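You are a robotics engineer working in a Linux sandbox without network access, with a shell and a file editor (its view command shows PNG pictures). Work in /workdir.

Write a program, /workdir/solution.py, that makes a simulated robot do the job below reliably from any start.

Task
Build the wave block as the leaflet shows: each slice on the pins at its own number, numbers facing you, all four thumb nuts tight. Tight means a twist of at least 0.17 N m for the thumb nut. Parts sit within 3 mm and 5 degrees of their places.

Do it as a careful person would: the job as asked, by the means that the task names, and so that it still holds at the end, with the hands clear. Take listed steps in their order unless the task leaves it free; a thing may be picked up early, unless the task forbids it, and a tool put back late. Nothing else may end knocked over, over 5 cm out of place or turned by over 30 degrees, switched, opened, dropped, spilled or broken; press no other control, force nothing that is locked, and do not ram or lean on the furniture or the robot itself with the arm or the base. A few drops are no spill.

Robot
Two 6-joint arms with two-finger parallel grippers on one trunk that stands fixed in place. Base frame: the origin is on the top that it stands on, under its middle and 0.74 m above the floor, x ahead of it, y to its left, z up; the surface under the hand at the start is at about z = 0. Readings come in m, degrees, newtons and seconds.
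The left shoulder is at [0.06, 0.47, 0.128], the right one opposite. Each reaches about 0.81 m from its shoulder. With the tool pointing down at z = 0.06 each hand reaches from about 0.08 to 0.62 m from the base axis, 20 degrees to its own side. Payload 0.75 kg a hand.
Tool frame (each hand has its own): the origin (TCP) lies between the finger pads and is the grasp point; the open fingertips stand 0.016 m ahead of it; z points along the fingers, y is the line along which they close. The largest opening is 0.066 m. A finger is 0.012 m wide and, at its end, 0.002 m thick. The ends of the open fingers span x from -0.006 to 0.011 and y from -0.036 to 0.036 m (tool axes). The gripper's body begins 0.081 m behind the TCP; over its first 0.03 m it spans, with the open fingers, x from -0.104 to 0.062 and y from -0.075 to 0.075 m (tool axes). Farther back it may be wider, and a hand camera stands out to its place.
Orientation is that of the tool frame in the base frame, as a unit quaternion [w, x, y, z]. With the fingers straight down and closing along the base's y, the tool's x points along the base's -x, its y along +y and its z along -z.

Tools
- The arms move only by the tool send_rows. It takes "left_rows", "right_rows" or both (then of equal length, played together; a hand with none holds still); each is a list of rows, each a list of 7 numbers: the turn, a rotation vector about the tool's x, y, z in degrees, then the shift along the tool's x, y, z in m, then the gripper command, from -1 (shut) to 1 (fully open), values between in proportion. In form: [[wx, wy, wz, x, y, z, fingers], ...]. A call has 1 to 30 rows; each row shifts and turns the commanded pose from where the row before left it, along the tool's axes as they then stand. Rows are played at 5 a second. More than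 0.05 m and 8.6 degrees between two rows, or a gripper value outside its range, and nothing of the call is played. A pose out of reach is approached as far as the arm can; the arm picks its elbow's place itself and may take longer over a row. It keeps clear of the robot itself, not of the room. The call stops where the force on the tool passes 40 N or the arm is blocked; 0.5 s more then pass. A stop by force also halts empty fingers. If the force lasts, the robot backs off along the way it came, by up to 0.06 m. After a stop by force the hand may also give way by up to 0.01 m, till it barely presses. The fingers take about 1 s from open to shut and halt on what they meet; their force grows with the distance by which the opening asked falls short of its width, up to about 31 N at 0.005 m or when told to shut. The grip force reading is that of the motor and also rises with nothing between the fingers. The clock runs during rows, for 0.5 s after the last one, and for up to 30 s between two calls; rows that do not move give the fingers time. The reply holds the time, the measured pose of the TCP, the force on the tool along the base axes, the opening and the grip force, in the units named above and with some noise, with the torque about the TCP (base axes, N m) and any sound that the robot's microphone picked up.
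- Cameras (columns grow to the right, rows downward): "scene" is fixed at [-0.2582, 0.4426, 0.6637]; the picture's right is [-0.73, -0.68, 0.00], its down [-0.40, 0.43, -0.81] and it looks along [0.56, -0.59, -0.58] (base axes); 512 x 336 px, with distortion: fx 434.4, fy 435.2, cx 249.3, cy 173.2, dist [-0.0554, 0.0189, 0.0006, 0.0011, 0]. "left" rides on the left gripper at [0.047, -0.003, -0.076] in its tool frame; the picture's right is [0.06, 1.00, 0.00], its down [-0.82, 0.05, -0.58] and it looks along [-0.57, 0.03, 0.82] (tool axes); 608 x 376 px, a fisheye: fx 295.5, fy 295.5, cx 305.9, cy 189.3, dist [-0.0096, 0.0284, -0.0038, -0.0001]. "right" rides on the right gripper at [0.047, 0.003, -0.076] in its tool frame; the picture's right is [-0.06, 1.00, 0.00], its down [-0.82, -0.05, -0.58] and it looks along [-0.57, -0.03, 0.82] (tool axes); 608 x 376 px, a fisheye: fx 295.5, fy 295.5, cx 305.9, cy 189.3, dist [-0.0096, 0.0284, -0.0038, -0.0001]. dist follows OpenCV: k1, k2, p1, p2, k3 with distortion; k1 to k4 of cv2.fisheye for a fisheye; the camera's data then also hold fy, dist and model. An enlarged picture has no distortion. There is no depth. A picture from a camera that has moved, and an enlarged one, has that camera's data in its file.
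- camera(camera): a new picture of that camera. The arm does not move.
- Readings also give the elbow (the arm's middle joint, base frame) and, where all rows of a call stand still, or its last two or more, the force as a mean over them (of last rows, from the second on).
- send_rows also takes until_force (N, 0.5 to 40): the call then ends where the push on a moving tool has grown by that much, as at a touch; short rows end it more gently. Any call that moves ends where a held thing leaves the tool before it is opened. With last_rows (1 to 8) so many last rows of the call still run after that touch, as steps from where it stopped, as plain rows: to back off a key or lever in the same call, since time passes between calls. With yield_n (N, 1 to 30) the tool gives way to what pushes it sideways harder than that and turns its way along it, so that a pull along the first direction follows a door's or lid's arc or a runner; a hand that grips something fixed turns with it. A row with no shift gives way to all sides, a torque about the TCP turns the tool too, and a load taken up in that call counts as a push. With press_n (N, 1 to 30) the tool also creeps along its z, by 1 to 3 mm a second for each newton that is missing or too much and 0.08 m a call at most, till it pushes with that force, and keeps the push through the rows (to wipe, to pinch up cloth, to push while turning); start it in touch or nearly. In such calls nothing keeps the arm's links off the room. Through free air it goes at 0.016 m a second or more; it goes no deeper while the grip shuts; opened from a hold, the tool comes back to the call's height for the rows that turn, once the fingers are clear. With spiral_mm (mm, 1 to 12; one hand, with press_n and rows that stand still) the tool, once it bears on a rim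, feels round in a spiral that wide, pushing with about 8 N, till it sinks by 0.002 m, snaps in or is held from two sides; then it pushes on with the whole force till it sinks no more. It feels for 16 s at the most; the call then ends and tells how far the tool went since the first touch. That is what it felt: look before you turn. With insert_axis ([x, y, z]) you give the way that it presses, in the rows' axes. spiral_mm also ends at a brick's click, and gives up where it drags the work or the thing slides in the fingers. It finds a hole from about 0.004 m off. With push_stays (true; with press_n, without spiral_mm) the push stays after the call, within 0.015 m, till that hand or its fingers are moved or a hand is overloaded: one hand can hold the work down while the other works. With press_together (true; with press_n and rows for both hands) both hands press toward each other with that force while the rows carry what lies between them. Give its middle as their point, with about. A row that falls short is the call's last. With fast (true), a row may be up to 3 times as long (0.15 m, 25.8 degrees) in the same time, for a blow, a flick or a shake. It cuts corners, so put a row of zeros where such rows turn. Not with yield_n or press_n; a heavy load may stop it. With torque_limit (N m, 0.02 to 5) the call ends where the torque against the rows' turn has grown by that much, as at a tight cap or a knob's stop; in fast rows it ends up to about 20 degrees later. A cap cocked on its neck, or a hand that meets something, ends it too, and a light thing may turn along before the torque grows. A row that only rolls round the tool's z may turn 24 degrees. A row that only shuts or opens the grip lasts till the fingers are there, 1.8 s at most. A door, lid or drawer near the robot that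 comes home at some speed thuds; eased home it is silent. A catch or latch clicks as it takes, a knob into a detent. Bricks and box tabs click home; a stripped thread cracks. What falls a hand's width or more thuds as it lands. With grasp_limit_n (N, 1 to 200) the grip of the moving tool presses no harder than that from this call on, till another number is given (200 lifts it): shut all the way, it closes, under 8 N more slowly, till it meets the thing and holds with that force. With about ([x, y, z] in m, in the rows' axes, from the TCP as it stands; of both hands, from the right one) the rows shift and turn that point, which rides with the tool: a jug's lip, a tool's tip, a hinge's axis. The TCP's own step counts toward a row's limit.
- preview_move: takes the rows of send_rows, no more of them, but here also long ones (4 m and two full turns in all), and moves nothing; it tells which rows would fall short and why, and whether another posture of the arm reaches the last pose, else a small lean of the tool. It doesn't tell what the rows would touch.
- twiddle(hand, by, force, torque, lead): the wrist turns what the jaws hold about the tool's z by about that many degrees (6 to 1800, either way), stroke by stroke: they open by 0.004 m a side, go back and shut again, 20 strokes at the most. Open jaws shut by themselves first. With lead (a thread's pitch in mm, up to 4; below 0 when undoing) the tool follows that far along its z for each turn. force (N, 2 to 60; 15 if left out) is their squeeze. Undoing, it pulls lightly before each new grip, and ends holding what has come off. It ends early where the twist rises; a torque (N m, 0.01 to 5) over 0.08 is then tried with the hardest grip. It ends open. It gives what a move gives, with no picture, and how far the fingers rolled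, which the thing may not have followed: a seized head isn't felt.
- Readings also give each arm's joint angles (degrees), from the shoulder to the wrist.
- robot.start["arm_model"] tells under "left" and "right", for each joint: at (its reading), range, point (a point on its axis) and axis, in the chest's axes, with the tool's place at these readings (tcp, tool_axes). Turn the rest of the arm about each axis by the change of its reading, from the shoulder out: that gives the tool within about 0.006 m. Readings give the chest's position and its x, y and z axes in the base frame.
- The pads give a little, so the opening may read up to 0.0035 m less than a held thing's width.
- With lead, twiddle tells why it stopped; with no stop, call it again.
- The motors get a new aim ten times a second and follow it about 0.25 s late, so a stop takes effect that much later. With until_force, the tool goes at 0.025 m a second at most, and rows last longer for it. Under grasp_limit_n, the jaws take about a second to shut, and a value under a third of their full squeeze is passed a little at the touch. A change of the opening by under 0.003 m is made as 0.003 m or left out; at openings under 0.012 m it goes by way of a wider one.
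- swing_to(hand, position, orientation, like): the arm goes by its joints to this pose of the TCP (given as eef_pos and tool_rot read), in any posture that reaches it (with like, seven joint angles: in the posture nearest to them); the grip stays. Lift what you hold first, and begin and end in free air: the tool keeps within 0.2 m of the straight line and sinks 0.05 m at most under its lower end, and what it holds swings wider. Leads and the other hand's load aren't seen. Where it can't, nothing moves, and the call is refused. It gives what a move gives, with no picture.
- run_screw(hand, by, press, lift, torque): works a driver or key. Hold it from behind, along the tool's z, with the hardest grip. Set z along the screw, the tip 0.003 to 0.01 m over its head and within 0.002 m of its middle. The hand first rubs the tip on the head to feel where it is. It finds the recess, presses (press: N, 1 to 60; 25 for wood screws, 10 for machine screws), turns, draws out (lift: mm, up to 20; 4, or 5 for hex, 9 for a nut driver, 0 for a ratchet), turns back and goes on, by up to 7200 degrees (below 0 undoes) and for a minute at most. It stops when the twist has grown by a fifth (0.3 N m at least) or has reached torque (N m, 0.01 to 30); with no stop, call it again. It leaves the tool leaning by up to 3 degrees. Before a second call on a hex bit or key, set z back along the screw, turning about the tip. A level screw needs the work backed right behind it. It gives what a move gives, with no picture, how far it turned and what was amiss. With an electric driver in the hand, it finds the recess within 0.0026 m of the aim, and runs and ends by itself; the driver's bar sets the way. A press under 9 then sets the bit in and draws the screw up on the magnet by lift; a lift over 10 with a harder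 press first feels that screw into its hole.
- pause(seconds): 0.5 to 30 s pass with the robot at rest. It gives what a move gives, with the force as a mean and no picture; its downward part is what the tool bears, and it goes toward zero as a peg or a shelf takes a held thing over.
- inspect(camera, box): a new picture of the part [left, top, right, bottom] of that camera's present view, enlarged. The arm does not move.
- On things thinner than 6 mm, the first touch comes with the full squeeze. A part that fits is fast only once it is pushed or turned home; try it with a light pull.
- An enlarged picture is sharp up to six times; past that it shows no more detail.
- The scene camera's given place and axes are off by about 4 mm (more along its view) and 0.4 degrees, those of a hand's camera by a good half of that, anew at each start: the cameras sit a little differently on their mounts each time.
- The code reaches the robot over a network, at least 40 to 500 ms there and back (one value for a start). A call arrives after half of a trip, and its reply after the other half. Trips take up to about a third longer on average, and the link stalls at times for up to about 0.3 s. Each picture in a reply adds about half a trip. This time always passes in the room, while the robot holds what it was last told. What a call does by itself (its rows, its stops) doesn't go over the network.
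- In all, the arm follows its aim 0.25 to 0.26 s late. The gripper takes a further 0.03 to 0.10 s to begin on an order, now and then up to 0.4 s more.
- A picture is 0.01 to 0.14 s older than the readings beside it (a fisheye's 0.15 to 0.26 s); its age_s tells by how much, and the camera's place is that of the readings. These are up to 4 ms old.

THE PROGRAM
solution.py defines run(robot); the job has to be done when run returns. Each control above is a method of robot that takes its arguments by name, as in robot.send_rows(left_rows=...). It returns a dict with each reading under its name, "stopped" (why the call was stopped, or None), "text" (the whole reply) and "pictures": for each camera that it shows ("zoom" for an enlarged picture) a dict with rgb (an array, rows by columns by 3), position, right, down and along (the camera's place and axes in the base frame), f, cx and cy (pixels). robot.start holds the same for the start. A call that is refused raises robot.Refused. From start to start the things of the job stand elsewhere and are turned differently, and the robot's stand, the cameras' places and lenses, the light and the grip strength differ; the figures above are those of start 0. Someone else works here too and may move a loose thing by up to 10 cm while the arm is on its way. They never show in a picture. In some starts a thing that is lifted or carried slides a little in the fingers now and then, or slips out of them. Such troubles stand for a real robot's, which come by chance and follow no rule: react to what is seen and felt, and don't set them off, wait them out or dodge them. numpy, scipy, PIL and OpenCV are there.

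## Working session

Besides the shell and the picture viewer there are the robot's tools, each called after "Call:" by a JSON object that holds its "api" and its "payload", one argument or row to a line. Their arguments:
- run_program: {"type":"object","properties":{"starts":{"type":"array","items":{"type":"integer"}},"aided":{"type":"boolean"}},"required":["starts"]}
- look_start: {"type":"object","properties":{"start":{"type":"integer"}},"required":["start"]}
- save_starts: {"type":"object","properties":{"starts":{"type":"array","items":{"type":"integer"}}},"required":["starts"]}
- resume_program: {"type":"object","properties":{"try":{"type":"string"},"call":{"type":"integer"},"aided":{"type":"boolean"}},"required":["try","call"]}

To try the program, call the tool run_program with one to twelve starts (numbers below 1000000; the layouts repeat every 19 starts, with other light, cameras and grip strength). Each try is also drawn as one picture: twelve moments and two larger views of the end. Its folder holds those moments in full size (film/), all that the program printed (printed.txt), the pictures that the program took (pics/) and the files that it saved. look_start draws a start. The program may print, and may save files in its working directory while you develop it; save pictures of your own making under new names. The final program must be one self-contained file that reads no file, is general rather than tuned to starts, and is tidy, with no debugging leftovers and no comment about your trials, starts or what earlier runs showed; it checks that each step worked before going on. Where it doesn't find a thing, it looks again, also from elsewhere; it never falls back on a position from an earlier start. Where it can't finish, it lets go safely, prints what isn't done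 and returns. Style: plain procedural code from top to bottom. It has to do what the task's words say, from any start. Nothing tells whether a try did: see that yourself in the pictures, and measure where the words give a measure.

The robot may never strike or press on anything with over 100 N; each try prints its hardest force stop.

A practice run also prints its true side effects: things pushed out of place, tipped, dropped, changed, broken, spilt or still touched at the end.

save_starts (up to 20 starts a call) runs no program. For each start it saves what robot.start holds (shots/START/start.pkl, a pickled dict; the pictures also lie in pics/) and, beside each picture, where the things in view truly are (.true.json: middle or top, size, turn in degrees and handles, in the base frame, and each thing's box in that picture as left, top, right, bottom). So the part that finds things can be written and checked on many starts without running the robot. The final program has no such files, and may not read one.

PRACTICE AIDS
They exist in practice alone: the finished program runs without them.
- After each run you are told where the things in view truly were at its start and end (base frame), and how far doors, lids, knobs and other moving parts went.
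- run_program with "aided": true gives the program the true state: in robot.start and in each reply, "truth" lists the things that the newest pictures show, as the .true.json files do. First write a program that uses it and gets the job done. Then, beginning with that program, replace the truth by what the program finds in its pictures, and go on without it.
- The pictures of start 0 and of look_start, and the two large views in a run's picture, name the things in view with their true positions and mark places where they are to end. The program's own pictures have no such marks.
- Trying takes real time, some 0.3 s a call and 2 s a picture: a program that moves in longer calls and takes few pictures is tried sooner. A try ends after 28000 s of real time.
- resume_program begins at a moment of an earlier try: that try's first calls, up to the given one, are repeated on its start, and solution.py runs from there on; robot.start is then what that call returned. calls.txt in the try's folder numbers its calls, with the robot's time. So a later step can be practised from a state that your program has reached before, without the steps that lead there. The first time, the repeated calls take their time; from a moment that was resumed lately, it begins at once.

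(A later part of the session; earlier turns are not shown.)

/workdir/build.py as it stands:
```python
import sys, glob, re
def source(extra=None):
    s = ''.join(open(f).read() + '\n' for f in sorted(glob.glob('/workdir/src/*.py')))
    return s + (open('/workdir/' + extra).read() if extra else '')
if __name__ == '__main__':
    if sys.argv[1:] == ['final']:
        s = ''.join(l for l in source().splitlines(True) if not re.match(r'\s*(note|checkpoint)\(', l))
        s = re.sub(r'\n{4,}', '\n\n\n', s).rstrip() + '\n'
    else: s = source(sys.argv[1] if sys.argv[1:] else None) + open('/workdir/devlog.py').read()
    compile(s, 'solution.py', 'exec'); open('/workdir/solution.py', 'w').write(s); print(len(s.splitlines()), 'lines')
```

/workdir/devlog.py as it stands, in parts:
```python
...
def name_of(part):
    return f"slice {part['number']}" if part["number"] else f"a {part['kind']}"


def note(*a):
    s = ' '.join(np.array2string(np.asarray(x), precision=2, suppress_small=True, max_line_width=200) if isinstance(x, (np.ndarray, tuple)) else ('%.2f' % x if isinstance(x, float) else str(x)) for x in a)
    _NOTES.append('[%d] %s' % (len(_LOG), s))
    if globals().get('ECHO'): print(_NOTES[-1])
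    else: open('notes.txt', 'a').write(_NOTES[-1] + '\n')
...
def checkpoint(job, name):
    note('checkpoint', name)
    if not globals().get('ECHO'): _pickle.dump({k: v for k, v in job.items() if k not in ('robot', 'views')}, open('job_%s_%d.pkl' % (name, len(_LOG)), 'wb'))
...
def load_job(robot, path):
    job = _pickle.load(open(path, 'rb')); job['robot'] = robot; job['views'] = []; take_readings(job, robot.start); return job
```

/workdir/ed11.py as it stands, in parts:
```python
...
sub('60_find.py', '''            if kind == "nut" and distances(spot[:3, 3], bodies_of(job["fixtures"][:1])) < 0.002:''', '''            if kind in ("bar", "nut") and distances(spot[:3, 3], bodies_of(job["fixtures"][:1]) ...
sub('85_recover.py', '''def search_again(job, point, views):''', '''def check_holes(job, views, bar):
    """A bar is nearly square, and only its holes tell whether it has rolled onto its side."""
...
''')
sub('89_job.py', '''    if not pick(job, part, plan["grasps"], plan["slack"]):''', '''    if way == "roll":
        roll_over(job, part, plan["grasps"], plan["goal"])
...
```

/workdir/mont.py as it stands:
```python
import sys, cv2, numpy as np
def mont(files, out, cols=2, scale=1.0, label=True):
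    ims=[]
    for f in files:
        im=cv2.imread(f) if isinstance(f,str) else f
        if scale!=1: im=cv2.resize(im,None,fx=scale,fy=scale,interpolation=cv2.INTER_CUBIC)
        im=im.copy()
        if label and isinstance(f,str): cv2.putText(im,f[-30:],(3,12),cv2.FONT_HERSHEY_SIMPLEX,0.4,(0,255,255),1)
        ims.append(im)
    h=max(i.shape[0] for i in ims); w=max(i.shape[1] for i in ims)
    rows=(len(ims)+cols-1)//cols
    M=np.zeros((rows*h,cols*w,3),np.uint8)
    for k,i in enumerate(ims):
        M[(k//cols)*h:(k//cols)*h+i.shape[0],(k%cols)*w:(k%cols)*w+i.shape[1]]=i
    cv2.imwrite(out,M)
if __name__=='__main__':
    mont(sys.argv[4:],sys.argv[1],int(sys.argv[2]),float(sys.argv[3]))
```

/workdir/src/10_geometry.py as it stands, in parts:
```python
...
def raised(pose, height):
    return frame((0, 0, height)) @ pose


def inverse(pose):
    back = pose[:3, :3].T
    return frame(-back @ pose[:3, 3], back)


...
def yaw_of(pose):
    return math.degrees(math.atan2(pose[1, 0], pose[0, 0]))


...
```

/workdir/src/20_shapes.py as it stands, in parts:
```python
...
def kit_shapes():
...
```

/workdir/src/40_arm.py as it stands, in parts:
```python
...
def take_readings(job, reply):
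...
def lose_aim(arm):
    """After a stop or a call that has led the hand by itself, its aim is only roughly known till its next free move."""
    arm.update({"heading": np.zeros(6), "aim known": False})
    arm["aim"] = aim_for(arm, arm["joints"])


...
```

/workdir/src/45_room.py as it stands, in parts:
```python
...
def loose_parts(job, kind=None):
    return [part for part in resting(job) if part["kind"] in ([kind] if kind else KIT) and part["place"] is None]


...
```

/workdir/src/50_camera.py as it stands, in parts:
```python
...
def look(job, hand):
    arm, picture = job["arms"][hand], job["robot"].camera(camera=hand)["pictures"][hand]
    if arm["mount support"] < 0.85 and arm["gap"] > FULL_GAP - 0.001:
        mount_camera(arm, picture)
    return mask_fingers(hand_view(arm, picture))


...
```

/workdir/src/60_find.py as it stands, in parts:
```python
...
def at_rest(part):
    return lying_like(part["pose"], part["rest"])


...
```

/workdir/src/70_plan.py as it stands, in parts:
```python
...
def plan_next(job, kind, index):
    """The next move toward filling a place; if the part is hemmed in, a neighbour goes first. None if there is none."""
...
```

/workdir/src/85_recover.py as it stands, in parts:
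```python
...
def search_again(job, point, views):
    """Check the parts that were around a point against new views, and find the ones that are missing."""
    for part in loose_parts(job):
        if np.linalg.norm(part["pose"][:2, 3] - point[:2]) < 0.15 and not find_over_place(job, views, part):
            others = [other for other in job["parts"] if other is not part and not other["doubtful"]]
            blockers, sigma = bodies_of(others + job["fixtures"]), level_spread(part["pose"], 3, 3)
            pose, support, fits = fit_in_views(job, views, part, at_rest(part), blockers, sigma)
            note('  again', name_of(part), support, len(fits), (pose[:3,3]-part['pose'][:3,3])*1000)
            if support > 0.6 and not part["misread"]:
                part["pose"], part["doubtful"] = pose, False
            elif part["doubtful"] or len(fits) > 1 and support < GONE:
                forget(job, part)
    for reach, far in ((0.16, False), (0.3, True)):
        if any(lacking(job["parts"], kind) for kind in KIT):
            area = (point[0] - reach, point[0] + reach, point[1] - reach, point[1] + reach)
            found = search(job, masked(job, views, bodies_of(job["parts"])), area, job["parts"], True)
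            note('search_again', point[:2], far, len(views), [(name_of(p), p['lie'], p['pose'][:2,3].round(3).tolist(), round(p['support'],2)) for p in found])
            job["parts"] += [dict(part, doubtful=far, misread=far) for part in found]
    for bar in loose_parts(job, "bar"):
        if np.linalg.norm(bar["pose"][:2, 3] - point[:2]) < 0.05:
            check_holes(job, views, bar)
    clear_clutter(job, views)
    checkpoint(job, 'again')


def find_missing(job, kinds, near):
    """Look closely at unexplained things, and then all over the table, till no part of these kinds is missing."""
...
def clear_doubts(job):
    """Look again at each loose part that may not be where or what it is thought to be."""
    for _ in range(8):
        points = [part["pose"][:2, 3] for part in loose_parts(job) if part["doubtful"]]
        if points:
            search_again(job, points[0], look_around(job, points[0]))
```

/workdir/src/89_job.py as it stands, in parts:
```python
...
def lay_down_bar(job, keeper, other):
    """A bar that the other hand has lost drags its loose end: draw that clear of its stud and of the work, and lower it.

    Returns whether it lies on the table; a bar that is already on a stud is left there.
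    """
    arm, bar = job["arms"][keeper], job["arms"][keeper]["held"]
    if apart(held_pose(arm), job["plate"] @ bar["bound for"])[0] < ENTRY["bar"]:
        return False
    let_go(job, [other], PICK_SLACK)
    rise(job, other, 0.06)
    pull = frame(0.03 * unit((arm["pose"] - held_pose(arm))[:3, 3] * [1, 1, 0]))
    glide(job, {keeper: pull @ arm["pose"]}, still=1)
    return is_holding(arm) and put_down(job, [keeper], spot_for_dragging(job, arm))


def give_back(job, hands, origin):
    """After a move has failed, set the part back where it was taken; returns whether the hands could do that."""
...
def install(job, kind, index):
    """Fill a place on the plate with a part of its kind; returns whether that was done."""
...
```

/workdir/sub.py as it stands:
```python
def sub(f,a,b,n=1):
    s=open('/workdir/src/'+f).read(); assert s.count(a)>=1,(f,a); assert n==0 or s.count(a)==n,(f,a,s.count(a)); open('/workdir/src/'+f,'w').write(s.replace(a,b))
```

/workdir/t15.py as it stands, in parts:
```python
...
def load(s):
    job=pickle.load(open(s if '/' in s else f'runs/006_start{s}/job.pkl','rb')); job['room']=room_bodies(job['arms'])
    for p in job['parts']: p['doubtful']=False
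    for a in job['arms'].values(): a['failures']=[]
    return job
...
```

```bash
cd /workdir; cat devlog.py | head -80; python3 - <<'E'
from sub import sub
sub('85_recover.py','''        if np.linalg.norm(bar["pose"][:2, 3] - point[:2]) < 0.05:
            check_holes''','''        if np.linalg.norm(bar["pose"][:2, 3] - point[:2]) < 0.15:
            check_holes''')
sub('89_job.py','''"""A bar that the other hand has lost drags its loose end: draw that clear of its stud and of the work, and lower it.
''','''"""A bar that the other hand has lost drags its loose end: draw that clear of the work, and lower the bar.
''')
E
cat > x18.py <<'E'
def run(robot):
    import pickle
    job=pickle.load(open('/workdir/runs/043_start249/job_spacer1_411.pkl','rb')); job['robot']=robot; job['views']=[]
    job['shapes']=kit_shapes()
    for p in job['parts']: p['on side']=False
    plan=plan_next(job,'bar',0); part=plan['part']; hands=list(plan['grasps']); origin=at_rest(part)
    for h,g in plan['grasps'].items():
        job['arms'][h].update(held=part, grasp=g, hold=inverse(g['pose']), grip=-1.0)
    take_readings(job, robot.start)
    for a in job['arms'].values(): lose_aim(a)
    note('start', robot.start.get('stopped'), [(a['gap'], a['pose'][:3,3].round(3).tolist(), a['force']) for a in job['arms'].values()])
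    part['bound for']=inverse(job['plate'])@plan['goal']
    robot.camera(camera='scene'); look(job,'left'); look(job,'right')
    checkpoint(job,'lost')
    if not give_back(job, hands, origin):
        part["pose"] = raised(part["pose"], min(0.0, origin[2, 3] + 0.03 - part["pose"][2, 3]))
        part["doubtful"] = part["misread"] = True
        clear_doubts(job)
        find_missing(job, [part["kind"]], part["pose"][:2, 3])
    checkpoint(job,'after')
    robot.camera(camera='scene')
    note([(name_of(p), p['pose'][:3,3].round(4).tolist(), yaw_of(p['pose'])) for p in loose_parts(job,'bar')])
    note(install(job,'bar',0))
    robot.camera(camera='scene')
E
python3 build.py x18.py
```

```text
# ======== development wrapper (not part of the final program)
import pickle as _pickle, time as _time, traceback as _tb
_LOG = []; _NOTES = []
def lens_rays(lens, pixels):
    a = (pixels[..., 0] - lens["cx"]) / lens["f"]
    b = (pixels[..., 1] - lens["cy"]) / lens.get("fy", lens["f"])
    if lens.get("model") != "fisheye":
        return unit(np.stack([a, b, np.ones_like(a)], -1))
    bent = np.hypot(a, b) + 1e-12
    angle, k = bent, lens["dist"]
    for _ in range(6):
        square = angle * angle
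        angle = bent / (1 + square * (k[0] + square * (k[1] + square * (k[2] + square * k[3]))))
    return np.stack([a * np.sin(angle) / bent, b * np.sin(angle) / bent, np.cos(angle)], -1)


def ground_points(view, pixels, height):
    """Where the rays through these pixels meet a level plane."""
    rays = lens_rays(view["lens"], np.asarray(pixels, float)) @ view["pose"][:3, :3].T
    eye = view["pose"][:3, 3]
    return eye + rays * ((height - eye[2]) / np.minimum(rays[..., 2], -1e-3))[..., None]


def name_of(part):
    return f"slice {part['number']}" if part["number"] else f"a {part['kind']}"


def note(*a):
    s = ' '.join(np.array2string(np.asarray(x), precision=2, suppress_small=True, max_line_width=200) if isinstance(x, (np.ndarray, tuple)) else ('%.2f' % x if isinstance(x, float) else str(x)) for x in a)
    _NOTES.append('[%d] %s' % (len(_LOG), s))
    if globals().get('ECHO'): print(_NOTES[-1])
    else: open('notes.txt', 'a').write(_NOTES[-1] + '\n')
def _strip(r):
    e = dict(r); e['pictures'] = {c: {a: b for a, b in p.items() if a != 'rgb'} for c, p in r['pictures'].items()}; e['text'] = r.get('text', '')[-600:]
    return e
class _Spy:
    def __init__(s, robot): s._r = robot; s.start = robot.start; s.Refused = robot.Refused
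    def __getattr__(s, name):
        def f(**k):
            try: r = getattr(s._r, name)(**k)
            except s.Refused as e:
                _LOG.append({'call': name, 'args': k, 'refused': str(e)}); note('REFUSED', name, str(e)[:200]); raise
            _LOG.append({'call': name, 'args': k, 'reply': _strip(r), 'real': _time.time(), 'cpu': _time.process_time()})
            if r.get('stopped'): note('stopped:', str(r['stopped'])[:150])
            return r
        return f
def checkpoint(job, name):
    note('checkpoint', name)
    if not globals().get('ECHO'): _pickle.dump({k: v for k, v in job.items() if k not in ('robot', 'views')}, open('job_%s_%d.pkl' % (name, len(_LOG)), 'wb'))
_run = run
def run(robot):
    t0 = _time.time()
    try: _run(_Spy(robot))
    except Exception: print(_tb.format_exc()[-900:]); note(_tb.format_exc())
    finally:
        _pickle.dump({'log': _LOG, 'start': _strip(robot.start)}, open('log.pkl', 'wb'))
        print('calls', len(_LOG), 'real', int(_time.time() - t0), 'cpu', int(_time.process_time()))
def load_job(robot, path):
    job = _pickle.load(open(path, 'rb')); job['robot'] = robot; job['views'] = []; take_readings(job, robot.start); return job
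2713 lines
```

Call:
{"api": "resume_program", "payload": {
  "try": "042_start249",
  "call": 429
}}

```text
start 249: the program ran to its end; ended at 707 s after 7 calls; force stops 0; side effects: wave bar is still touched; picture: runs/046_start249/film.png
truly, at the start (base frame, m): contour slice middle [0.327, -0.443, 0.036], turned -124.0 degrees; contour slice middle [0.262, 0.236, 0.039], turned -89.0 degrees; contour slice middle [0.466, -0.471, 0.039], turned -95.0 degrees; contour slice middle [0.507, 0.151, 0.038], turned -104.0 degrees; contour slice middle [0.446, -0.35, 0.035], turned -87.0 degrees; contour slice middle [0.227, 0.096, 0.031], turned -108.0 degrees; contour slice middle [0.381, 0.259, 0.028], turned -88.0 degrees; contour slice middle [0.429, -0.428, 0.029], turned -99.0 degrees; contour slice middle [0.254, 0.165, 0.033], turned -120.0 degrees; contour slice middle [0.25, -0.368, 0.038], turned -85.0 degrees; contour slice middle [0.464, 0.104, 0.043], turned -84.0 degrees; contour slice middle [0.35, -0.348, 0.046], turned -104.0 degrees; spacer block middle [0.471, 0.001, 0.008], turned 3.0 degrees; clamp bar middle [0.368, -0.129, 0.008], turned -89.0 degrees; spacer block middle [0.474, -0.258, 0.008], turned 0.0 degrees; clamp bar middle [0.415, -0.133, 0.008], turned -85.0 degrees
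truly, at the end (base frame, m): contour slice middle [0.275, -0.041, 0.05], turned -90.0 degrees; contour slice middle [0.275, -0.059, 0.053], turned -90.0 degrees; contour slice middle [0.275, -0.078, 0.053], turned -90.0 degrees; contour slice middle [0.275, -0.097, 0.052], turned -90.0 degrees; contour slice middle [0.275, -0.116, 0.049], turned -90.0 degrees; contour slice middle [0.275, -0.135, 0.045], turned -90.0 degrees; contour slice middle [0.275, -0.154, 0.042], turned -90.0 degrees; contour slice middle [0.275, -0.173, 0.043], turned -90.0 degrees; contour slice middle [0.275, -0.192, 0.047], turned -90.0 degrees; contour slice middle [0.275, -0.211, 0.052], turned -91.0 degrees; contour slice middle [0.275, -0.23, 0.057], turned -90.0 degrees; contour slice middle [0.275, -0.249, 0.06], turned -90.0 degrees; spacer block middle [0.275, 0.004, 0.022], turned 90.0 degrees; clamp bar middle [0.238, -0.179, 0.074], turned -90.0 degrees; spacer block middle [0.276, -0.294, 0.022], turned 90.0 degrees; clamp bar middle [0.415, -0.133, 0.008], turned -85.0 degrees
", line 2707, in run
    try: _run(_Spy(robot))
         ~~~~^^^^^^^^^^^^^
  File "solution.py", line 2644, in run
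    if not give_back(job, hands, origin):
           ~~~~~~~~~^^^^^^^^^^^^^^^^^^^^
  File "solution.py", line 2523, in give_back
    if is_holding(keeper) and not is_holding(other) and lay_down_bar(job, keeper["hand"], other["hand"]):
                                                        ~~~~~~~~~~~~^^^^^^^^^^^^^^^^^^^^^^^^^^^^^^^^^^^^
  File "solution.py", line 2506, in lay_down_bar
    return is_holding(arm) and put_down(job, [keeper], spot_for_dragging(job, arm))
                                                       ~~~~~~~~~~~~~~~~~^^^^^^^^^^
  File "solution.py", line 2490, in spot_for_dragging
    note('lay down', [round(float(cost) * 1000) for cost, _ in spots])
                      ~~~~~^^^^^^^^^^^^^^^^^^^^
OverflowError: cannot convert float infinity to integer

calls 7 real 11 cpu 3
```

```bash
cd /workdir; python3 - <<'E'
from sub import sub
sub('89_job.py','''[round(float(cost) * 1000) for cost, _ in spots]''','''np.array([cost for cost, _ in spots]).reshape(3, -1)[:, ::2] * 1000''')
E
python3 build.py x18.py
```

```text
2713 lines
```

Call:
{"api": "resume_program", "payload": {
  "try": "042_start249",
  "call": 429
}}

```text
start 249: the program ran to its end; ended at 758 s after 43 calls; force stops 0; side effects: none; picture: runs/047_start249/film.png
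truly, at the start (base frame, m): contour slice middle [0.327, -0.443, 0.036], turned -124.0 degrees; contour slice middle [0.262, 0.236, 0.039], turned -89.0 degrees; contour slice middle [0.466, -0.471, 0.039], turned -95.0 degrees; contour slice middle [0.507, 0.151, 0.038], turned -104.0 degrees; contour slice middle [0.446, -0.35, 0.035], turned -87.0 degrees; contour slice middle [0.227, 0.096, 0.031], turned -108.0 degrees; contour slice middle [0.381, 0.259, 0.028], turned -88.0 degrees; contour slice middle [0.429, -0.428, 0.029], turned -99.0 degrees; contour slice middle [0.254, 0.165, 0.033], turned -120.0 degrees; contour slice middle [0.25, -0.368, 0.038], turned -85.0 degrees; contour slice middle [0.464, 0.104, 0.043], turned -84.0 degrees; contour slice middle [0.35, -0.348, 0.046], turned -104.0 degrees; spacer block middle [0.471, 0.001, 0.008], turned 3.0 degrees; clamp bar middle [0.368, -0.129, 0.008], turned -89.0 degrees; spacer block middle [0.474, -0.258, 0.008], turned 0.0 degrees; clamp bar middle [0.415, -0.133, 0.008], turned -85.0 degrees
truly, at the end (base frame, m): contour slice middle [0.275, -0.041, 0.05], turned -90.0 degrees; contour slice middle [0.275, -0.059, 0.053], turned -90.0 degrees; contour slice middle [0.275, -0.078, 0.053], turned -90.0 degrees; contour slice middle [0.275, -0.097, 0.052], turned -90.0 degrees; contour slice middle [0.275, -0.116, 0.049], turned -90.0 degrees; contour slice middle [0.275, -0.135, 0.045], turned -90.0 degrees; contour slice middle [0.275, -0.154, 0.042], turned -90.0 degrees; contour slice middle [0.275, -0.173, 0.043], turned -90.0 degrees; contour slice middle [0.275, -0.192, 0.047], turned -90.0 degrees; contour slice middle [0.275, -0.211, 0.052], turned -91.0 degrees; contour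 slice middle [0.275, -0.23, 0.057], turned -90.0 degrees; contour slice middle [0.275, -0.249, 0.06], turned -90.0 degrees; spacer block middle [0.275, 0.004, 0.022], turned 90.0 degrees; clamp bar middle [0.244, -0.145, 0.037], turned -90.0 degrees; spacer block middle [0.276, -0.294, 0.022], turned 90.0 degrees; clamp bar middle [0.415, -0.133, 0.008], turned -85.0 degrees
calls 43 real 68 cpu 7
```

```bash
cd /workdir; cut -c1-260 runs/047_start249/notes.txt | grep -v settle; ls runs/047_start249/pics
```

```text
[0] plan a bar [ 0.37 -0.13] cost 7.28 seat [ 0.25 -0.14] [('left', 0, 0, 14), ('right', -12, 0, 14)]
[0] start stopped in row 17 (left hand): the held thing left the tool; the commanded pose is now the measured one [(0.0, [0.244, 0.005, 0.123], array([-0.4, -1.1,  0.8])), (0.0139, [0.239, -0.296, 0.126], array([-1.9, -0.8, -0.2]))]
[3] checkpoint lost
[3] FAILED a bar [(0.0, [0.244, 0.005, 0.123]), (0.0139, [0.239, -0.296, 0.126])]
[3] checkpoint failed
[7] lay down [[  7.33   7.61   7.88   5.69  -1.29  -2.32  22.61  24.76  30.86  35.78  36.01  36.23  36.44    inf    inf    inf]
 [  8.3    8.58  10.69  11.32  11.59  11.86  12.82  21.      inf    inf    inf    inf    inf    inf    inf    inf]
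 [  8.1    8.29   8.4    7.74   0.91  -5.86 -12.46 -16.79 -14.34  -5.1   24.59  26.87  27.08  27.28  26.8   28.89]]
[9]   hold [-0.15  1.68 -1.01 -3.06  0.   -0.21] 0.82 117 [0 0 0]
[11] put a bar [-0.08  1.13 -0.21] [ 0.2 -0.5 10.1]
[12] checkpoint after
[13] [('a bar', [0.1733, -0.132, 0.0], -0.12009370130669247), ('a bar', [0.4168, -0.1333, -0.0005], 4.501982451373358)]
[13] plan a bar [ 0.17 -0.13] cost 6.02 seat [ 0.25 -0.14] [('left', 0, 0, 14), ('right', -12, 0, 14)]
[16]   refit a bar [-0.31 -3.01 -0.79] 0.05 0.91 126 127
[18]   refit a bar [ 0.41  1.88 -0.87] -0.13 0.90 126 126
[21]   refit a bar [-0.01  0.05 -0.62] -0.03 0.90 80 82
[24]   refit a bar [ 0.08  0.32 -0.64] 0.01 0.85 125 125
[27] gripped a bar left 13.90 14.00 [-0.43 -0.64 -0.01  0.01 -0.01  0.12]
[27] gripped a bar right 13.90 14.00 [-0.54 -0.04  0.06  0.14 -0.16 -0.13]
[29]   hold [ 0.15  0.05  0.71  0.59 -0.07 -0.06] 0.86 71 [0 0 0]
[29]   plate [-0.23 -1.07  0.14 -0.21  0.08  0.04] 0.56 441
[30]   hold [-0.12  0.76 -0.54  0.28 -0.04 -0.29] 0.76 117 [0 0 0]
[30]   plate [-1.29 -0.04  0.58 -0.02  0.05 -0.06] 0.57 499
[31]   off [ -1.13  -0.84 -30.27  -0.16  -0.1    0.12] [ -6.58   1.88 -30.24   0.    -0.24   0.12]
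[32]   off [ -1.24   0.54 -25.68  -0.31  -0.27  -0.07] [ -5.99  -0.21 -26.59   0.31  -0.23  -0.06]
[33]   enter [-6.2 -0.7 -0.8  1.5] [-5.03  1.1   3.5   3.2 ]
[34]   down [-0.35  0.4  -3.8  11.9 ] [-1.4 -3.3 -3.1 19.1]
[35]   hold [-0.25  0.06  0.6   0.98  0.08 -0.01] 0.83 65 [0 0 0]
[36]   hold [-0.04 -1.58  1.98  0.21  0.05 -0.13] 0.66 103 [0 0 0]
[37]   eased [-3.3  4.9 -4.4] [-3.1  1.  -2.8]
[41]   plate [-0.22 -0.81  0.97  0.11  0.1   0.12] 0.57 726
[41]   seated a bar [-0.1  -0.13 -0.42 -0.04 -0.48  0.14] 0.70 113
[42]   plate [-1.64  0.44 -0.34  0.19  0.15 -0.04] 0.58 779
[42]   seated a bar [-0.33 -0.79  1.07 -0.3  -0.15  0.11] 0.73 114
[42] checkpoint bar0
[42] True
478_scene.json
478_scene.png
479_left.json
479_left.png
480_right.json
480_right.png
486_right.json
486_right.png
490_scene.json
490_scene.png
493_left.json
493_left.png
495_right.json
495_right.png
498_left.json
498_left.png
501_right.json
501_right.png
506_left.json
506_left.png
507_right.json
507_right.png
512_left.json
512_left.png
513_right.json
513_right.png
519_left.json
519_left.png
520_right.json
520_right.png
521_scene.json
521_scene.png
```

View /workdir/runs/047_start249/film.png

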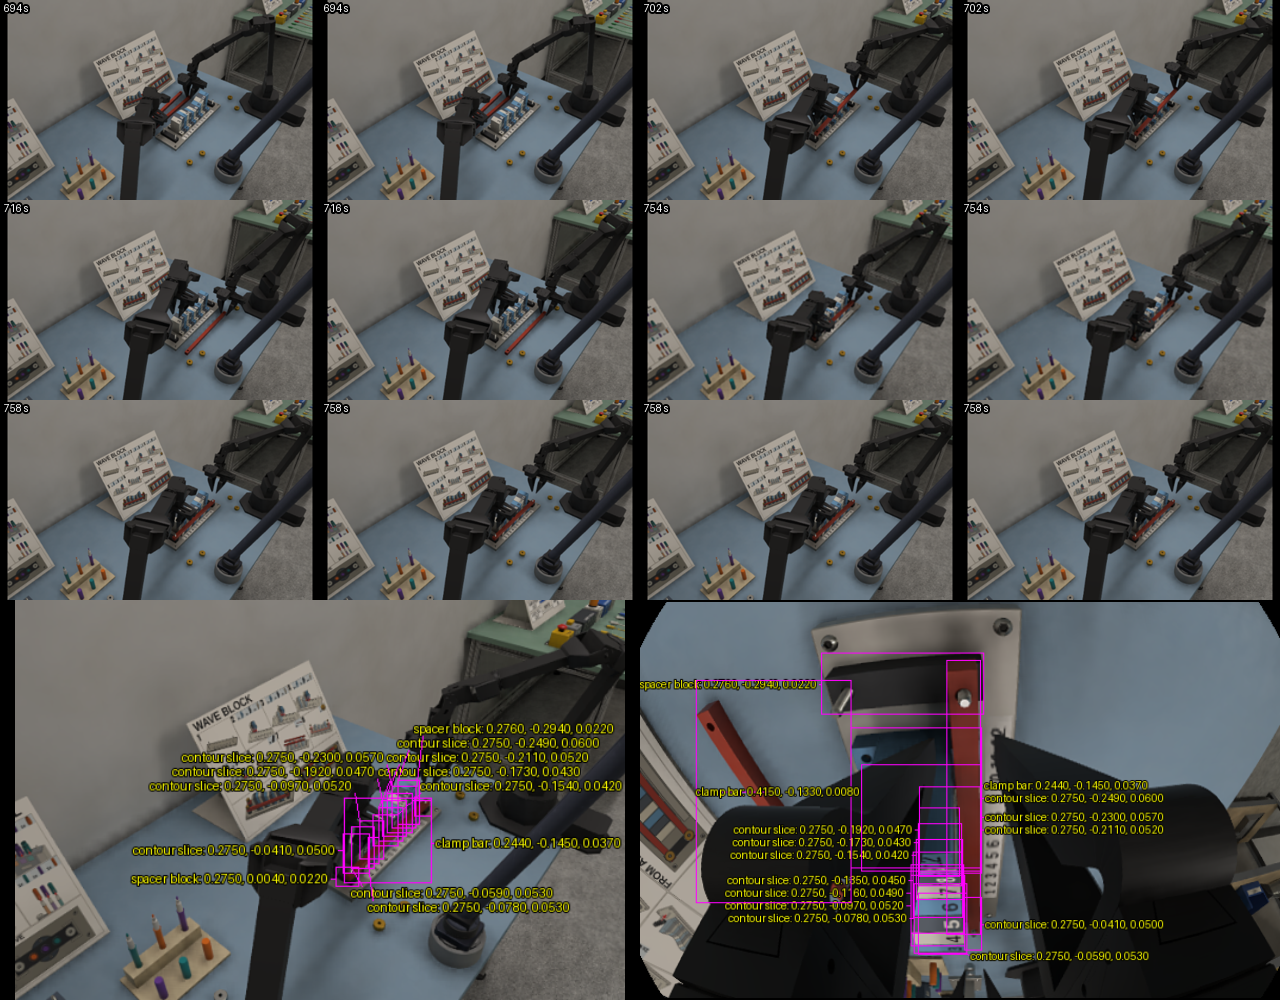

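```bash
cd /workdir; cat > x19.py <<'E'
def run(robot):
    job=load_job(robot,'/workdir/runs/044_start249/job_after_17.pkl')
    job['shapes']=kit_shapes()
    for p in job['parts']: p['on side']=False
    for a in job['arms'].values(): lose_aim(a)
    bar=min(loose_parts(job,'bar'), key=lambda p:p['pose'][0,3])
    bar['doubtful']=bar['misread']=True
    note(install(job,'bar',0)); robot.camera(camera='scene')
    note(install(job,'bar',1)); robot.camera(camera='scene')
E
python3 build.py x19.py
```

```text
2698 lines
```

Call:
{"api": "resume_program", "payload": {
  "try": "044_start249",
  "call": 446
}}

```text
start 249: the program ran to its end; ended at 855 s after 80 calls; force stops 0; side effects: none; picture: runs/048_start249/film.png
truly, at the start (base frame, m): contour slice middle [0.327, -0.443, 0.036], turned -124.0 degrees; contour slice middle [0.262, 0.236, 0.039], turned -89.0 degrees; contour slice middle [0.466, -0.471, 0.039], turned -95.0 degrees; contour slice middle [0.507, 0.151, 0.038], turned -104.0 degrees; contour slice middle [0.446, -0.35, 0.035], turned -87.0 degrees; contour slice middle [0.227, 0.096, 0.031], turned -108.0 degrees; contour slice middle [0.381, 0.259, 0.028], turned -88.0 degrees; contour slice middle [0.429, -0.428, 0.029], turned -99.0 degrees; contour slice middle [0.254, 0.165, 0.033], turned -120.0 degrees; contour slice middle [0.25, -0.368, 0.038], turned -85.0 degrees; contour slice middle [0.464, 0.104, 0.043], turned -84.0 degrees; contour slice middle [0.35, -0.348, 0.046], turned -104.0 degrees; spacer block middle [0.471, 0.001, 0.008], turned 3.0 degrees; clamp bar middle [0.368, -0.129, 0.008], turned -89.0 degrees; spacer block middle [0.474, -0.258, 0.008], turned 0.0 degrees; clamp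 bar middle [0.415, -0.133, 0.008], turned -85.0 degrees
truly, at the end (base frame, m): contour slice middle [0.275, -0.041, 0.05], turned -90.0 degrees; contour slice middle [0.275, -0.059, 0.053], turned -90.0 degrees; contour slice middle [0.275, -0.078, 0.053], turned -90.0 degrees; contour slice middle [0.275, -0.097, 0.052], turned -90.0 degrees; contour slice middle [0.275, -0.116, 0.049], turned -90.0 degrees; contour slice middle [0.275, -0.135, 0.045], turned -90.0 degrees; contour slice middle [0.275, -0.154, 0.042], turned -90.0 degrees; contour slice middle [0.275, -0.173, 0.043], turned -90.0 degrees; contour slice middle [0.275, -0.192, 0.047], turned -90.0 degrees; contour slice middle [0.275, -0.211, 0.052], turned -91.0 degrees; contour slice middle [0.275, -0.23, 0.057], turned -90.0 degrees; contour slice middle [0.275, -0.249, 0.06], turned -90.0 degrees; spacer block middle [0.276, 0.004, 0.022], turned 90.0 degrees; clamp bar middle [0.245, -0.144, 0.037], turned -90.0 degrees; spacer block middle [0.276, -0.294, 0.022], turned 90.0 degrees; clamp bar middle [0.305, -0.145, 0.037], turned -90.0 degrees
calls 80 real 123 cpu 14
```

```bash
cd /workdir; cut -c1-220 runs/048_start249/notes.txt | grep -v settle
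```

```text
[8]   again a nut 0.72 2 [ 1.18 -1.31  0.66]
[8]   again a bar 0.34 4 [  0.52 110.48   1.52]
[8] search_again [ 0.19 -0.14] False 4 [('a bar', 0, [0.184, -0.148], 0.93)]
[8]   holes [ 0.18 -0.15  0.  ] [(0.83, 28), (0.76, 28), (0.74, 28), (0.8, 14)]
[8] checkpoint again
[8] plan a bar [ 0.18 -0.15] cost 10.45 table [ 0.12 -0.12] [('right', 0, 0, 14)]
[10]   refit a bar [-0.34  1.68 -0.53] -0.10 0.92 66 67
[14]   refit a bar [ 0.03  1.18 -0.39] 0.01 0.91 66 66
[16] gripped a bar right 13.50 14.00 [ 0.44 -0.15 -0.72  0.12 -0.21  0.11]
[18]   hold [ 0.    2.63 -0.04  0.08 -0.01 -0.15] 0.96 61 [0 0 0]
[20] put a bar [-0.26 -0.65 -0.12] [-0.1 -2.2 17.3]
[21]   eased [ 0.5  3.4 -0.7]
[22] plan a bar [ 0.12 -0.12] cost 5.24 seat [ 0.25 -0.14] [('left', 0, 0, 14), ('right', 0, 0, 14)]
[25]   refit a nut [-0.38 -0.08  0.11] -0.03 0.77 51 82
[25]   refit a bar [-1.97 -6.22 -0.87] 0.02 0.92 122 127
[27]   refit a nut [0.51 0.77 0.06] 0.06 0.73 95 94
[27]   refit a bar [ 0.73  1.85 -0.58] -0.06 0.94 113 122
[30]   refit a bar [-0.23 -0.2  -0.34] -0.02 0.85 78 79
[33]   refit a bar [ 0.11 -0.26 -0.77] -0.04 0.89 79 80
[35] gripped a bar left 13.90 14.00 [-0.2  -0.47 -0.21 -0.06  0.17 -0.08]
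[35] gripped a bar right 13.70 14.00 [-0.45 -0.61 -0.29  0.04  0.14  0.18]
[37]   hold [ 0.04  0.23  0.35  0.54 -0.1  -0.11] 0.90 72 [0 0 0]
[37]   plate [ 0.06 -0.59  0.27  0.15  0.11 -0.17] 0.55 441
[38]   hold [ 0.02  0.35 -0.19  0.64 -0.01 -0.31] 0.83 70 [0 0 0]
[38]   plate [ 0.15 -0.45 -0.47  0.03 -0.23  0.09] 0.52 418
[39]   off [ -1.34  -0.64 -31.94  -0.     0.17  -0.08] [ -0.78   0.55 -29.6   -0.12  -0.11   0.22]
[40]   off [ -1.25   0.18 -27.99   0.09  -0.23  -0.02] [ -0.42  -0.8  -27.     0.05  -0.26   0.15]
[41]   enter [-5.48 -1.5   0.1   1.4 ] [-5.57  0.8   4.    1.8 ]
[42]   down [ 0.27  0.8  -1.8  11.9 ] [-1.23 -2.5  -3.9  17.4 ]
[43]   hold [0.09 0.32 0.95 1.5  0.02 0.41] 0.77 69 [0 0 0]
[44]   hold [-0.19 -0.43  1.31 -0.78  0.06  0.11] 0.74 61 [0 0 0]
[45]   eased [-1.7  0.7 -2.3] [-2.3 -1.7 -2. ]
[49]   plate [-0.12 -0.65  1.03  0.19  0.12  0.01] 0.56 729
[49]   seated a bar [ 0.33  0.16 -0.44  0.02 -0.17  0.1 ] 0.71 116
[50]   plate [ 0.07  0.07  0.32  0.23  0.14 -0.05] 0.56 721
[50]   seated a bar [-0.01  0.2  -0.01  0.1   0.25  0.04] 0.59 116
[50] checkpoint bar0
[50] True
[51] plan a bar [ 0.42 -0.13] cost 5.77 seat [ 0.31 -0.14] [('left', -12, 0, 14), ('right', 0, 0, 14)]
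[54]   refit a bar [-0.42 -0.56 -0.92] 0.00 0.90 126 126
[56]   refit a bar [-0.05  1.62 -0.56] -0.10 0.94 113 122
[59]   refit a bar [-0.49  0.05 -0.46] -0.03 0.83 125 125
[62]   refit a bar [ 0.    0.16 -0.82] -0.02 0.89 78 80
[65] gripped a bar left 13.90 14.00 [-0.32  0.39 -0.4  -0.08 -0.02  0.15]
[65] gripped a bar right 13.70 14.00 [-0.81 -0.69 -0.01  0.16 -0.22 -0.03]
[67]   hold [-0.02 -0.31  0.29 -0.53  0.   -0.04] 0.77 117 [0 0 0]
[67]   plate [-0.59 -0.02  0.9   0.23  0.17  0.12] 0.57 457
[68]   hold [-0.01  0.27 -0.04 -0.11  0.01 -0.15] 0.84 69 [0 0 0]
[68]   plate [-0.31 -0.06 -0.48  0.19  0.08 -0.05] 0.59 382
[69]   off [ -6.9   -0.97 -29.1    0.15  -0.31  -0.09] [ -1.22  -0.27 -29.64   0.    -0.39  -0.16]
[70]   off [ -6.07   0.02 -27.93  -0.24  -0.06   0.13] [ -1.84  -0.43 -27.94   0.33  -0.54   0.01]
[71]   enter [-4.43  1.8  -4.1   1.8 ] [-4.83  0.6   3.3   2.6 ]
[72]   down [-0.67  0.1  -1.7   4.4 ] [ 0.01 -1.    0.   14.8 ]
[73]   hold [ 0.08  0.52  0.22  0.08 -0.03 -0.08] 0.67 103 [0 0 0]
[74]   hold [-0.04  0.05  0.29 -0.33 -0.05 -0.01] 0.74 64 [0 0 0]
[78]   plate [0.98 0.02 0.07 0.46 0.04 0.19] 0.55 689
[78]   seated a bar [-0.42  0.17  0.    0.09 -0.03  0.06] 0.72 113
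[79]   plate [ 0.17  0.07 -0.31  0.36  0.01  0.09] 0.56 637
[79]   seated a bar [-0.02 -0.39  0.33 -0.08 -0.18  0.13] 0.68 117
[79] checkpoint bar1
[79] True
```

View /workdir/runs/048_start249/film.png

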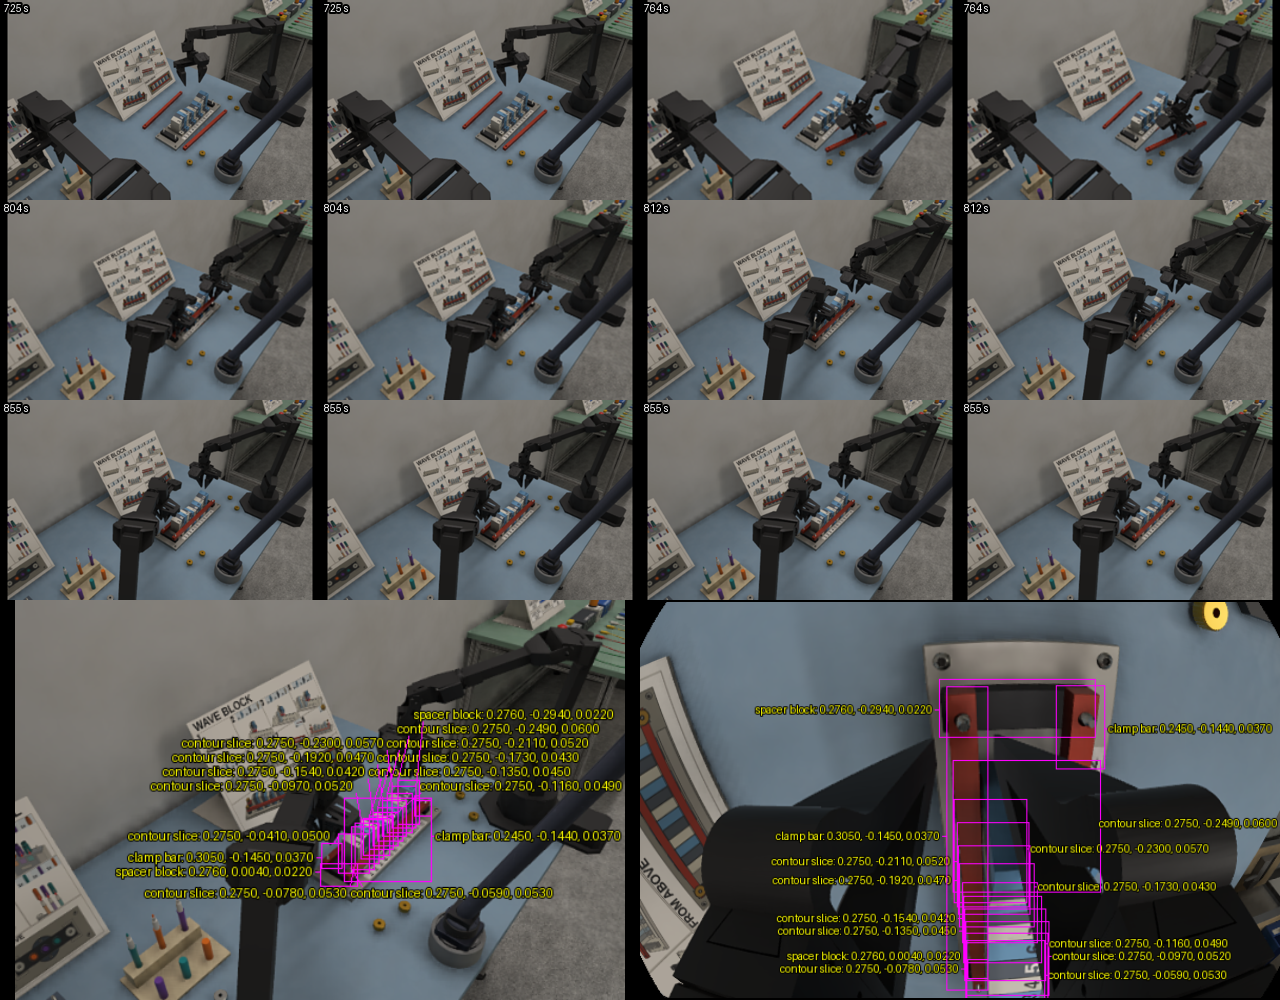

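```bash
cd /workdir; cat > x19.py <<'E'
def run(robot):
    job=load_job(robot,'/workdir/runs/044_start249/job_after_17.pkl')
    job['shapes']=kit_shapes()
    for p in job['parts']: p['on side']=False
    for a in job['arms'].values(): lose_aim(a)
    bar=min(loose_parts(job,'bar'), key=lambda p:p['pose'][0,3])
    bar['doubtful']=bar['misread']=True
    clear_doubts(job)
    bar=min(loose_parts(job,'bar'), key=lambda p:p['pose'][0,3]); bar['on side']=True
    note(install(job,'bar',0)); robot.camera(camera='scene')
    note(install(job,'bar',1)); robot.camera(camera='scene')
E
python3 build.py x19.py
```

```text
2700 lines
```

Call:
{"api": "resume_program", "payload": {
  "try": "044_start249",
  "call": 446
}}

```text
start 249: the program ran to its end; ended at 866 s after 84 calls; force stops 0; side effects: none; picture: runs/049_start249/film.png
truly, at the start (base frame, m): contour slice middle [0.327, -0.443, 0.036], turned -124.0 degrees; contour slice middle [0.262, 0.236, 0.039], turned -89.0 degrees; contour slice middle [0.466, -0.471, 0.039], turned -95.0 degrees; contour slice middle [0.507, 0.151, 0.038], turned -104.0 degrees; contour slice middle [0.446, -0.35, 0.035], turned -87.0 degrees; contour slice middle [0.227, 0.096, 0.031], turned -108.0 degrees; contour slice middle [0.381, 0.259, 0.028], turned -88.0 degrees; contour slice middle [0.429, -0.428, 0.029], turned -99.0 degrees; contour slice middle [0.254, 0.165, 0.033], turned -120.0 degrees; contour slice middle [0.25, -0.368, 0.038], turned -85.0 degrees; contour slice middle [0.464, 0.104, 0.043], turned -84.0 degrees; contour slice middle [0.35, -0.348, 0.046], turned -104.0 degrees; spacer block middle [0.471, 0.001, 0.008], turned 3.0 degrees; clamp bar middle [0.368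, -0.129, 0.008], turned -89.0 degrees; spacer block middle [0.474, -0.258, 0.008], turned 0.0 degrees; clamp bar middle [0.415, -0.133, 0.008], turned -85.0 degrees
truly, at the end (base frame, m): contour slice middle [0.275, -0.041, 0.05], turned -90.0 degrees; contour slice middle [0.275, -0.059, 0.053], turned -90.0 degrees; contour slice middle [0.275, -0.078, 0.053], turned -90.0 degrees; contour slice middle [0.275, -0.097, 0.052], turned -90.0 degrees; contour slice middle [0.275, -0.116, 0.049], turned -90.0 degrees; contour slice middle [0.275, -0.135, 0.045], turned -90.0 degrees; contour slice middle [0.275, -0.154, 0.042], turned -90.0 degrees; contour slice middle [0.275, -0.173, 0.043], turned -90.0 degrees; contour slice middle [0.275, -0.192, 0.047], turned -90.0 degrees; contour slice middle [0.275, -0.211, 0.052], turned -91.0 degrees; contour slice middle [0.275, -0.23, 0.057], turned -90.0 degrees; contour slice middle [0.275, -0.249, 0.06], turned -90.0 degrees; spacer block middle [0.276, 0.004, 0.022], turned 90.0 degrees; clamp bar middle [0.245, -0.144, 0.037], turned -90.0 degrees; spacer block middle [0.276, -0.294, 0.022], turned 90.0 degrees; clamp bar middle [0.306, -0.145, 0.037], turned -90.0 degrees
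calls 84 real 138 cpu 12
```

```bash
cd /workdir; cut -c1-220 runs/049_start249/notes.txt | grep -v "settle\|hold\|  plate\| off "
```

```text
[8]   again a nut 0.77 2 [ 1.31 -1.43  0.57]
[8]   again a bar 0.34 4 [  0.61 110.92   1.54]
[8] search_again [ 0.19 -0.14] False 4 [('a bar', 0, [0.184, -0.148], 0.93)]
[8]   holes [ 0.18 -0.15  0.  ] [(0.85, 28), (0.77, 28), (0.75, 28), (0.86, 14)]
[8] checkpoint again
[8] plan a bar [ 0.18 -0.15] cost 0.10 roll [ 0.15 -0.15] [('right', 0, 0, 0)]
[10]   refit a bar [-0.26  1.31 -0.36] -0.07 0.93 67 67
[14]   refit a bar [-0.21  1.31 -0.48] -0.05 0.89 46 66
[16]   rolled [-0.68 -0.04  0.89] [ 2.6  5.8 -1.2]
[25]   again a nut 0.72 2 [-0.01  0.85 -0.84]
[25]   again a bar 0.96 4 [-2.93 -1.72  0.73]
[25] search_again [ 0.18 -0.15] False 4 [('a bar', 0, [0.181, -0.148], 0.96)]
[25]   holes [ 0.18 -0.15  0.  ] [(0.85, 28), (0.78, 28), (0.85, 14), (0.0, 0)]
[25] checkpoint again
[25] plan a bar [ 0.18 -0.15] cost 8.05 seat [ 0.25 -0.14] [('left', 0, 0, 14), ('right', 0, 0, 14)]
[28]   refit a bar [-0.43 -0.49 -0.8 ] 0.01 0.93 127 127
[30]   refit a bar [ 0.3   1.23 -1.05] -0.09 0.92 112 121
[33]   refit a bar [-0.27 -0.07 -0.49] 0.02 0.86 78 80
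[37]   refit a bar [ 0.25  0.65 -0.95] 0.00 0.92 80 82
[39] gripped a bar left 13.90 14.00 [-0.23 -0.39 -0.73 -0.02 -0.11 -0.14]
[39] gripped a bar right 13.90 14.00 [ 0.25 -1.11 -0.79  0.11 -0.28  0.16]
[45]   enter [-5.54 -0.5  -5.1   1.8 ] [-4.76 -0.1   5.    2.2 ]
[46]   down [-0.29  1.3  -4.8  14.  ] [-1.01 -1.2  -2.1  12.1 ]
[52]   seated a bar [ 0.93  0.26 -0.19  0.07 -0.46  0.04] 0.65 116
[53]   seated a bar [0.59 0.7  0.53 1.39 0.14 0.02] 0.61 119
[53] checkpoint bar0
[53] True
[54] plan a bar [ 0.42 -0.13] cost 5.77 seat [ 0.31 -0.14] [('left', -12, 0, 14), ('right', 0, 0, 14)]
[57]   refit a bar [-0.75 -0.59 -0.63] 0.01 0.90 127 126
[59]   refit a bar [ 0.22  1.93 -0.57] -0.12 0.93 114 122
[63]   refit a bar [ 0.07 -0.18 -0.58] -0.01 0.86 125 125
[66]   refit a bar [ 0.08 -0.1  -0.83] 0.02 0.87 80 80
[68] gripped a bar left 13.90 14.00 [ 0.46 -1.2   0.12  0.   -0.09  0.14]
[68] gripped a bar right 13.90 14.00 [-0.57  0.88  0.16 -0.18 -0.1  -0.05]
[74]   enter [-4.09 -0.4  -5.6   0.7 ] [-4.43  0.9   4.    3.4 ]
[75]   down [ 0.46  0.7  -0.2   7.3 ] [-0.09 -2.8  -1.   24.2 ]
[78]   eased [ 2.6 -7.3  0.4] [-0.3  2.   5.8]
[82]   seated a bar [0.32 0.66 0.1  0.2  0.25 0.2 ] 0.70 117
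[83]   seated a bar [ 0.04 -0.22  0.05  0.1   0.68 -0.03] 0.69 118
[83] checkpoint bar1
[83] True
```

```bash
cd /workdir; cut -c1-220 runs/045_start249/notes.txt | grep -v "settle\|hold\|  plate\| off "; ls runs/045_start249/pics | grep png | tr '\n' ' '; python3 - <<'E'
import pickle
L=pickle.load(open('/workdir/runs/049_start249/log.pkl','rb'))['log']
import numpy as np
for i in range(13,18):
    c=L[i]; r=c['reply']
    print(i,c['call'],len(c['args'].get('right_rows',[])),r['right_eef_pos'],r['right_wrist_force'],r['right_finger_gap'])
E
```

```text
[1] None
[2]   refit a bar [-6.47 -8.51 -0.45] -3.78 0.90 90 65
[4] None
[8] at [0.58 0.84 0.6 ] [ 0.9  0.6 10. ]
[9] moved [-1.83  1.15  0.29] [5.7 5.1 6.8] None
[11] moved [-10.46   1.66   0.37] [5.6 4.2 7.3] None
[13] moved [-21.99   1.19  -0.64] [1.7 3.2 0.4] None
[24]   again a bar 0.94 4 [-4.64 -0.64  0.95]
[24] search_again [ 0.18 -0.15] False 4 [('a bar', 0, [0.179, -0.148], 0.94)]
[24] checkpoint again
[26] None
[27]   refit a bar [ 0.54  0.7  -0.32] -0.02 0.91 69 70
[29] None
[35] at [0.31 1.25 0.36] [ 1.9 -0.4 14.9]
[36] moved [ 2.82 -0.24  0.66] [-5.8 -4.5  6. ] None
[38] moved [14.13 -2.57 -2.83] [-1.3 -4.   1.4] None
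[40] moved [ 21.29  -3.88 -13.1 ] [-1.  -3.9  0.9] None
[51]   again a nut 0.74 2 [ 1.3  -1.13  0.13]
[51]   again a bar 0.25 4 [-1.23  0.54  0.16]
[51] search_again [ 0.18 -0.15] False 4 [('a bar', 0, [0.161, -0.149], 0.75)]
[51] checkpoint again
495_right.png 497_right.png 504_right.png 506_right.png 508_right.png 510_right.png 512_right.png 514_right.png 516_right.png 518_right.png 520_right.png 523_right.png 532_right.png 534_right.png 536_right.png 538_right.png 540_right.png 542_right.png 544_right.png 546_right.png 548_right.png Traceback (most recent call last):
  File "<stdin>", line 6, in <module>
KeyError: 'right_eef_pos'
```

```bash
cd /workdir; P=runs/045_start249/pics; python3 mont.py v/m.png 3 0.9 $P/504_right.png $P/508_right.png $P/510_right.png $P/532_right.png $P/534_right.png $P/536_right.png $P/538_right.png $P/540_right.png $P/542_right.png; grep -n "" runs/045_start249/calls.txt | tail -62 | cut -c1-150 | head -50
```

```text
436:436 706.0 s camera
437:437 707.1 s send_rows
438:438 711.7 s send_rows
439:439 714.3 s send_rows
440:440 714.4 s camera
441:441 717.9 s send_rows
442:442 717.9 s camera
443:443 721.0 s send_rows
444:444 721.1 s camera
445:445 725.1 s send_rows
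446:446 725.2 s camera
447:447 729.1 s send_rows
448:448 729.2 s camera
449:449 730.3 s send_rows
450:450 732.1 s send_rows
451:451 733.1 s send_rows
452:452 734.0 s send_rows
453:453 735.0 s send_rows
454:454 735.1 s camera
455:455 736.6 s send_rows
456:456 736.6 s camera
457:457 738.1 s send_rows
458:458 738.2 s camera
459:459 739.6 s send_rows
460:460 739.7 s camera
461:461 741.7 s send_rows
462:462 741.8 s camera
463:463 745.5 s send_rows
464:464 745.6 s camera
465:465 748.2 s send_rows
466:466 748.3 s camera
467:467 752.4 s send_rows
468:468 752.4 s camera
469:469 755.5 s send_rows
470:470 755.6 s camera
471:471 763.2 s send_rows
472:472 765.6 s send_rows
473:473 765.6 s camera
474:474 766.9 s send_rows
475:475 768.5 s send_rows
476:476 769.5 s send_rows
477:477 770.5 s send_rows
478:478 771.6 s send_rows
479:479 772.6 s send_rows
480:480 773.6 s send_rows
481:481 773.7 s camera
482:482 775.1 s send_rows
483:483 775.2 s camera
484:484 776.7 s send_rows
485:485 776.8 s camera
```

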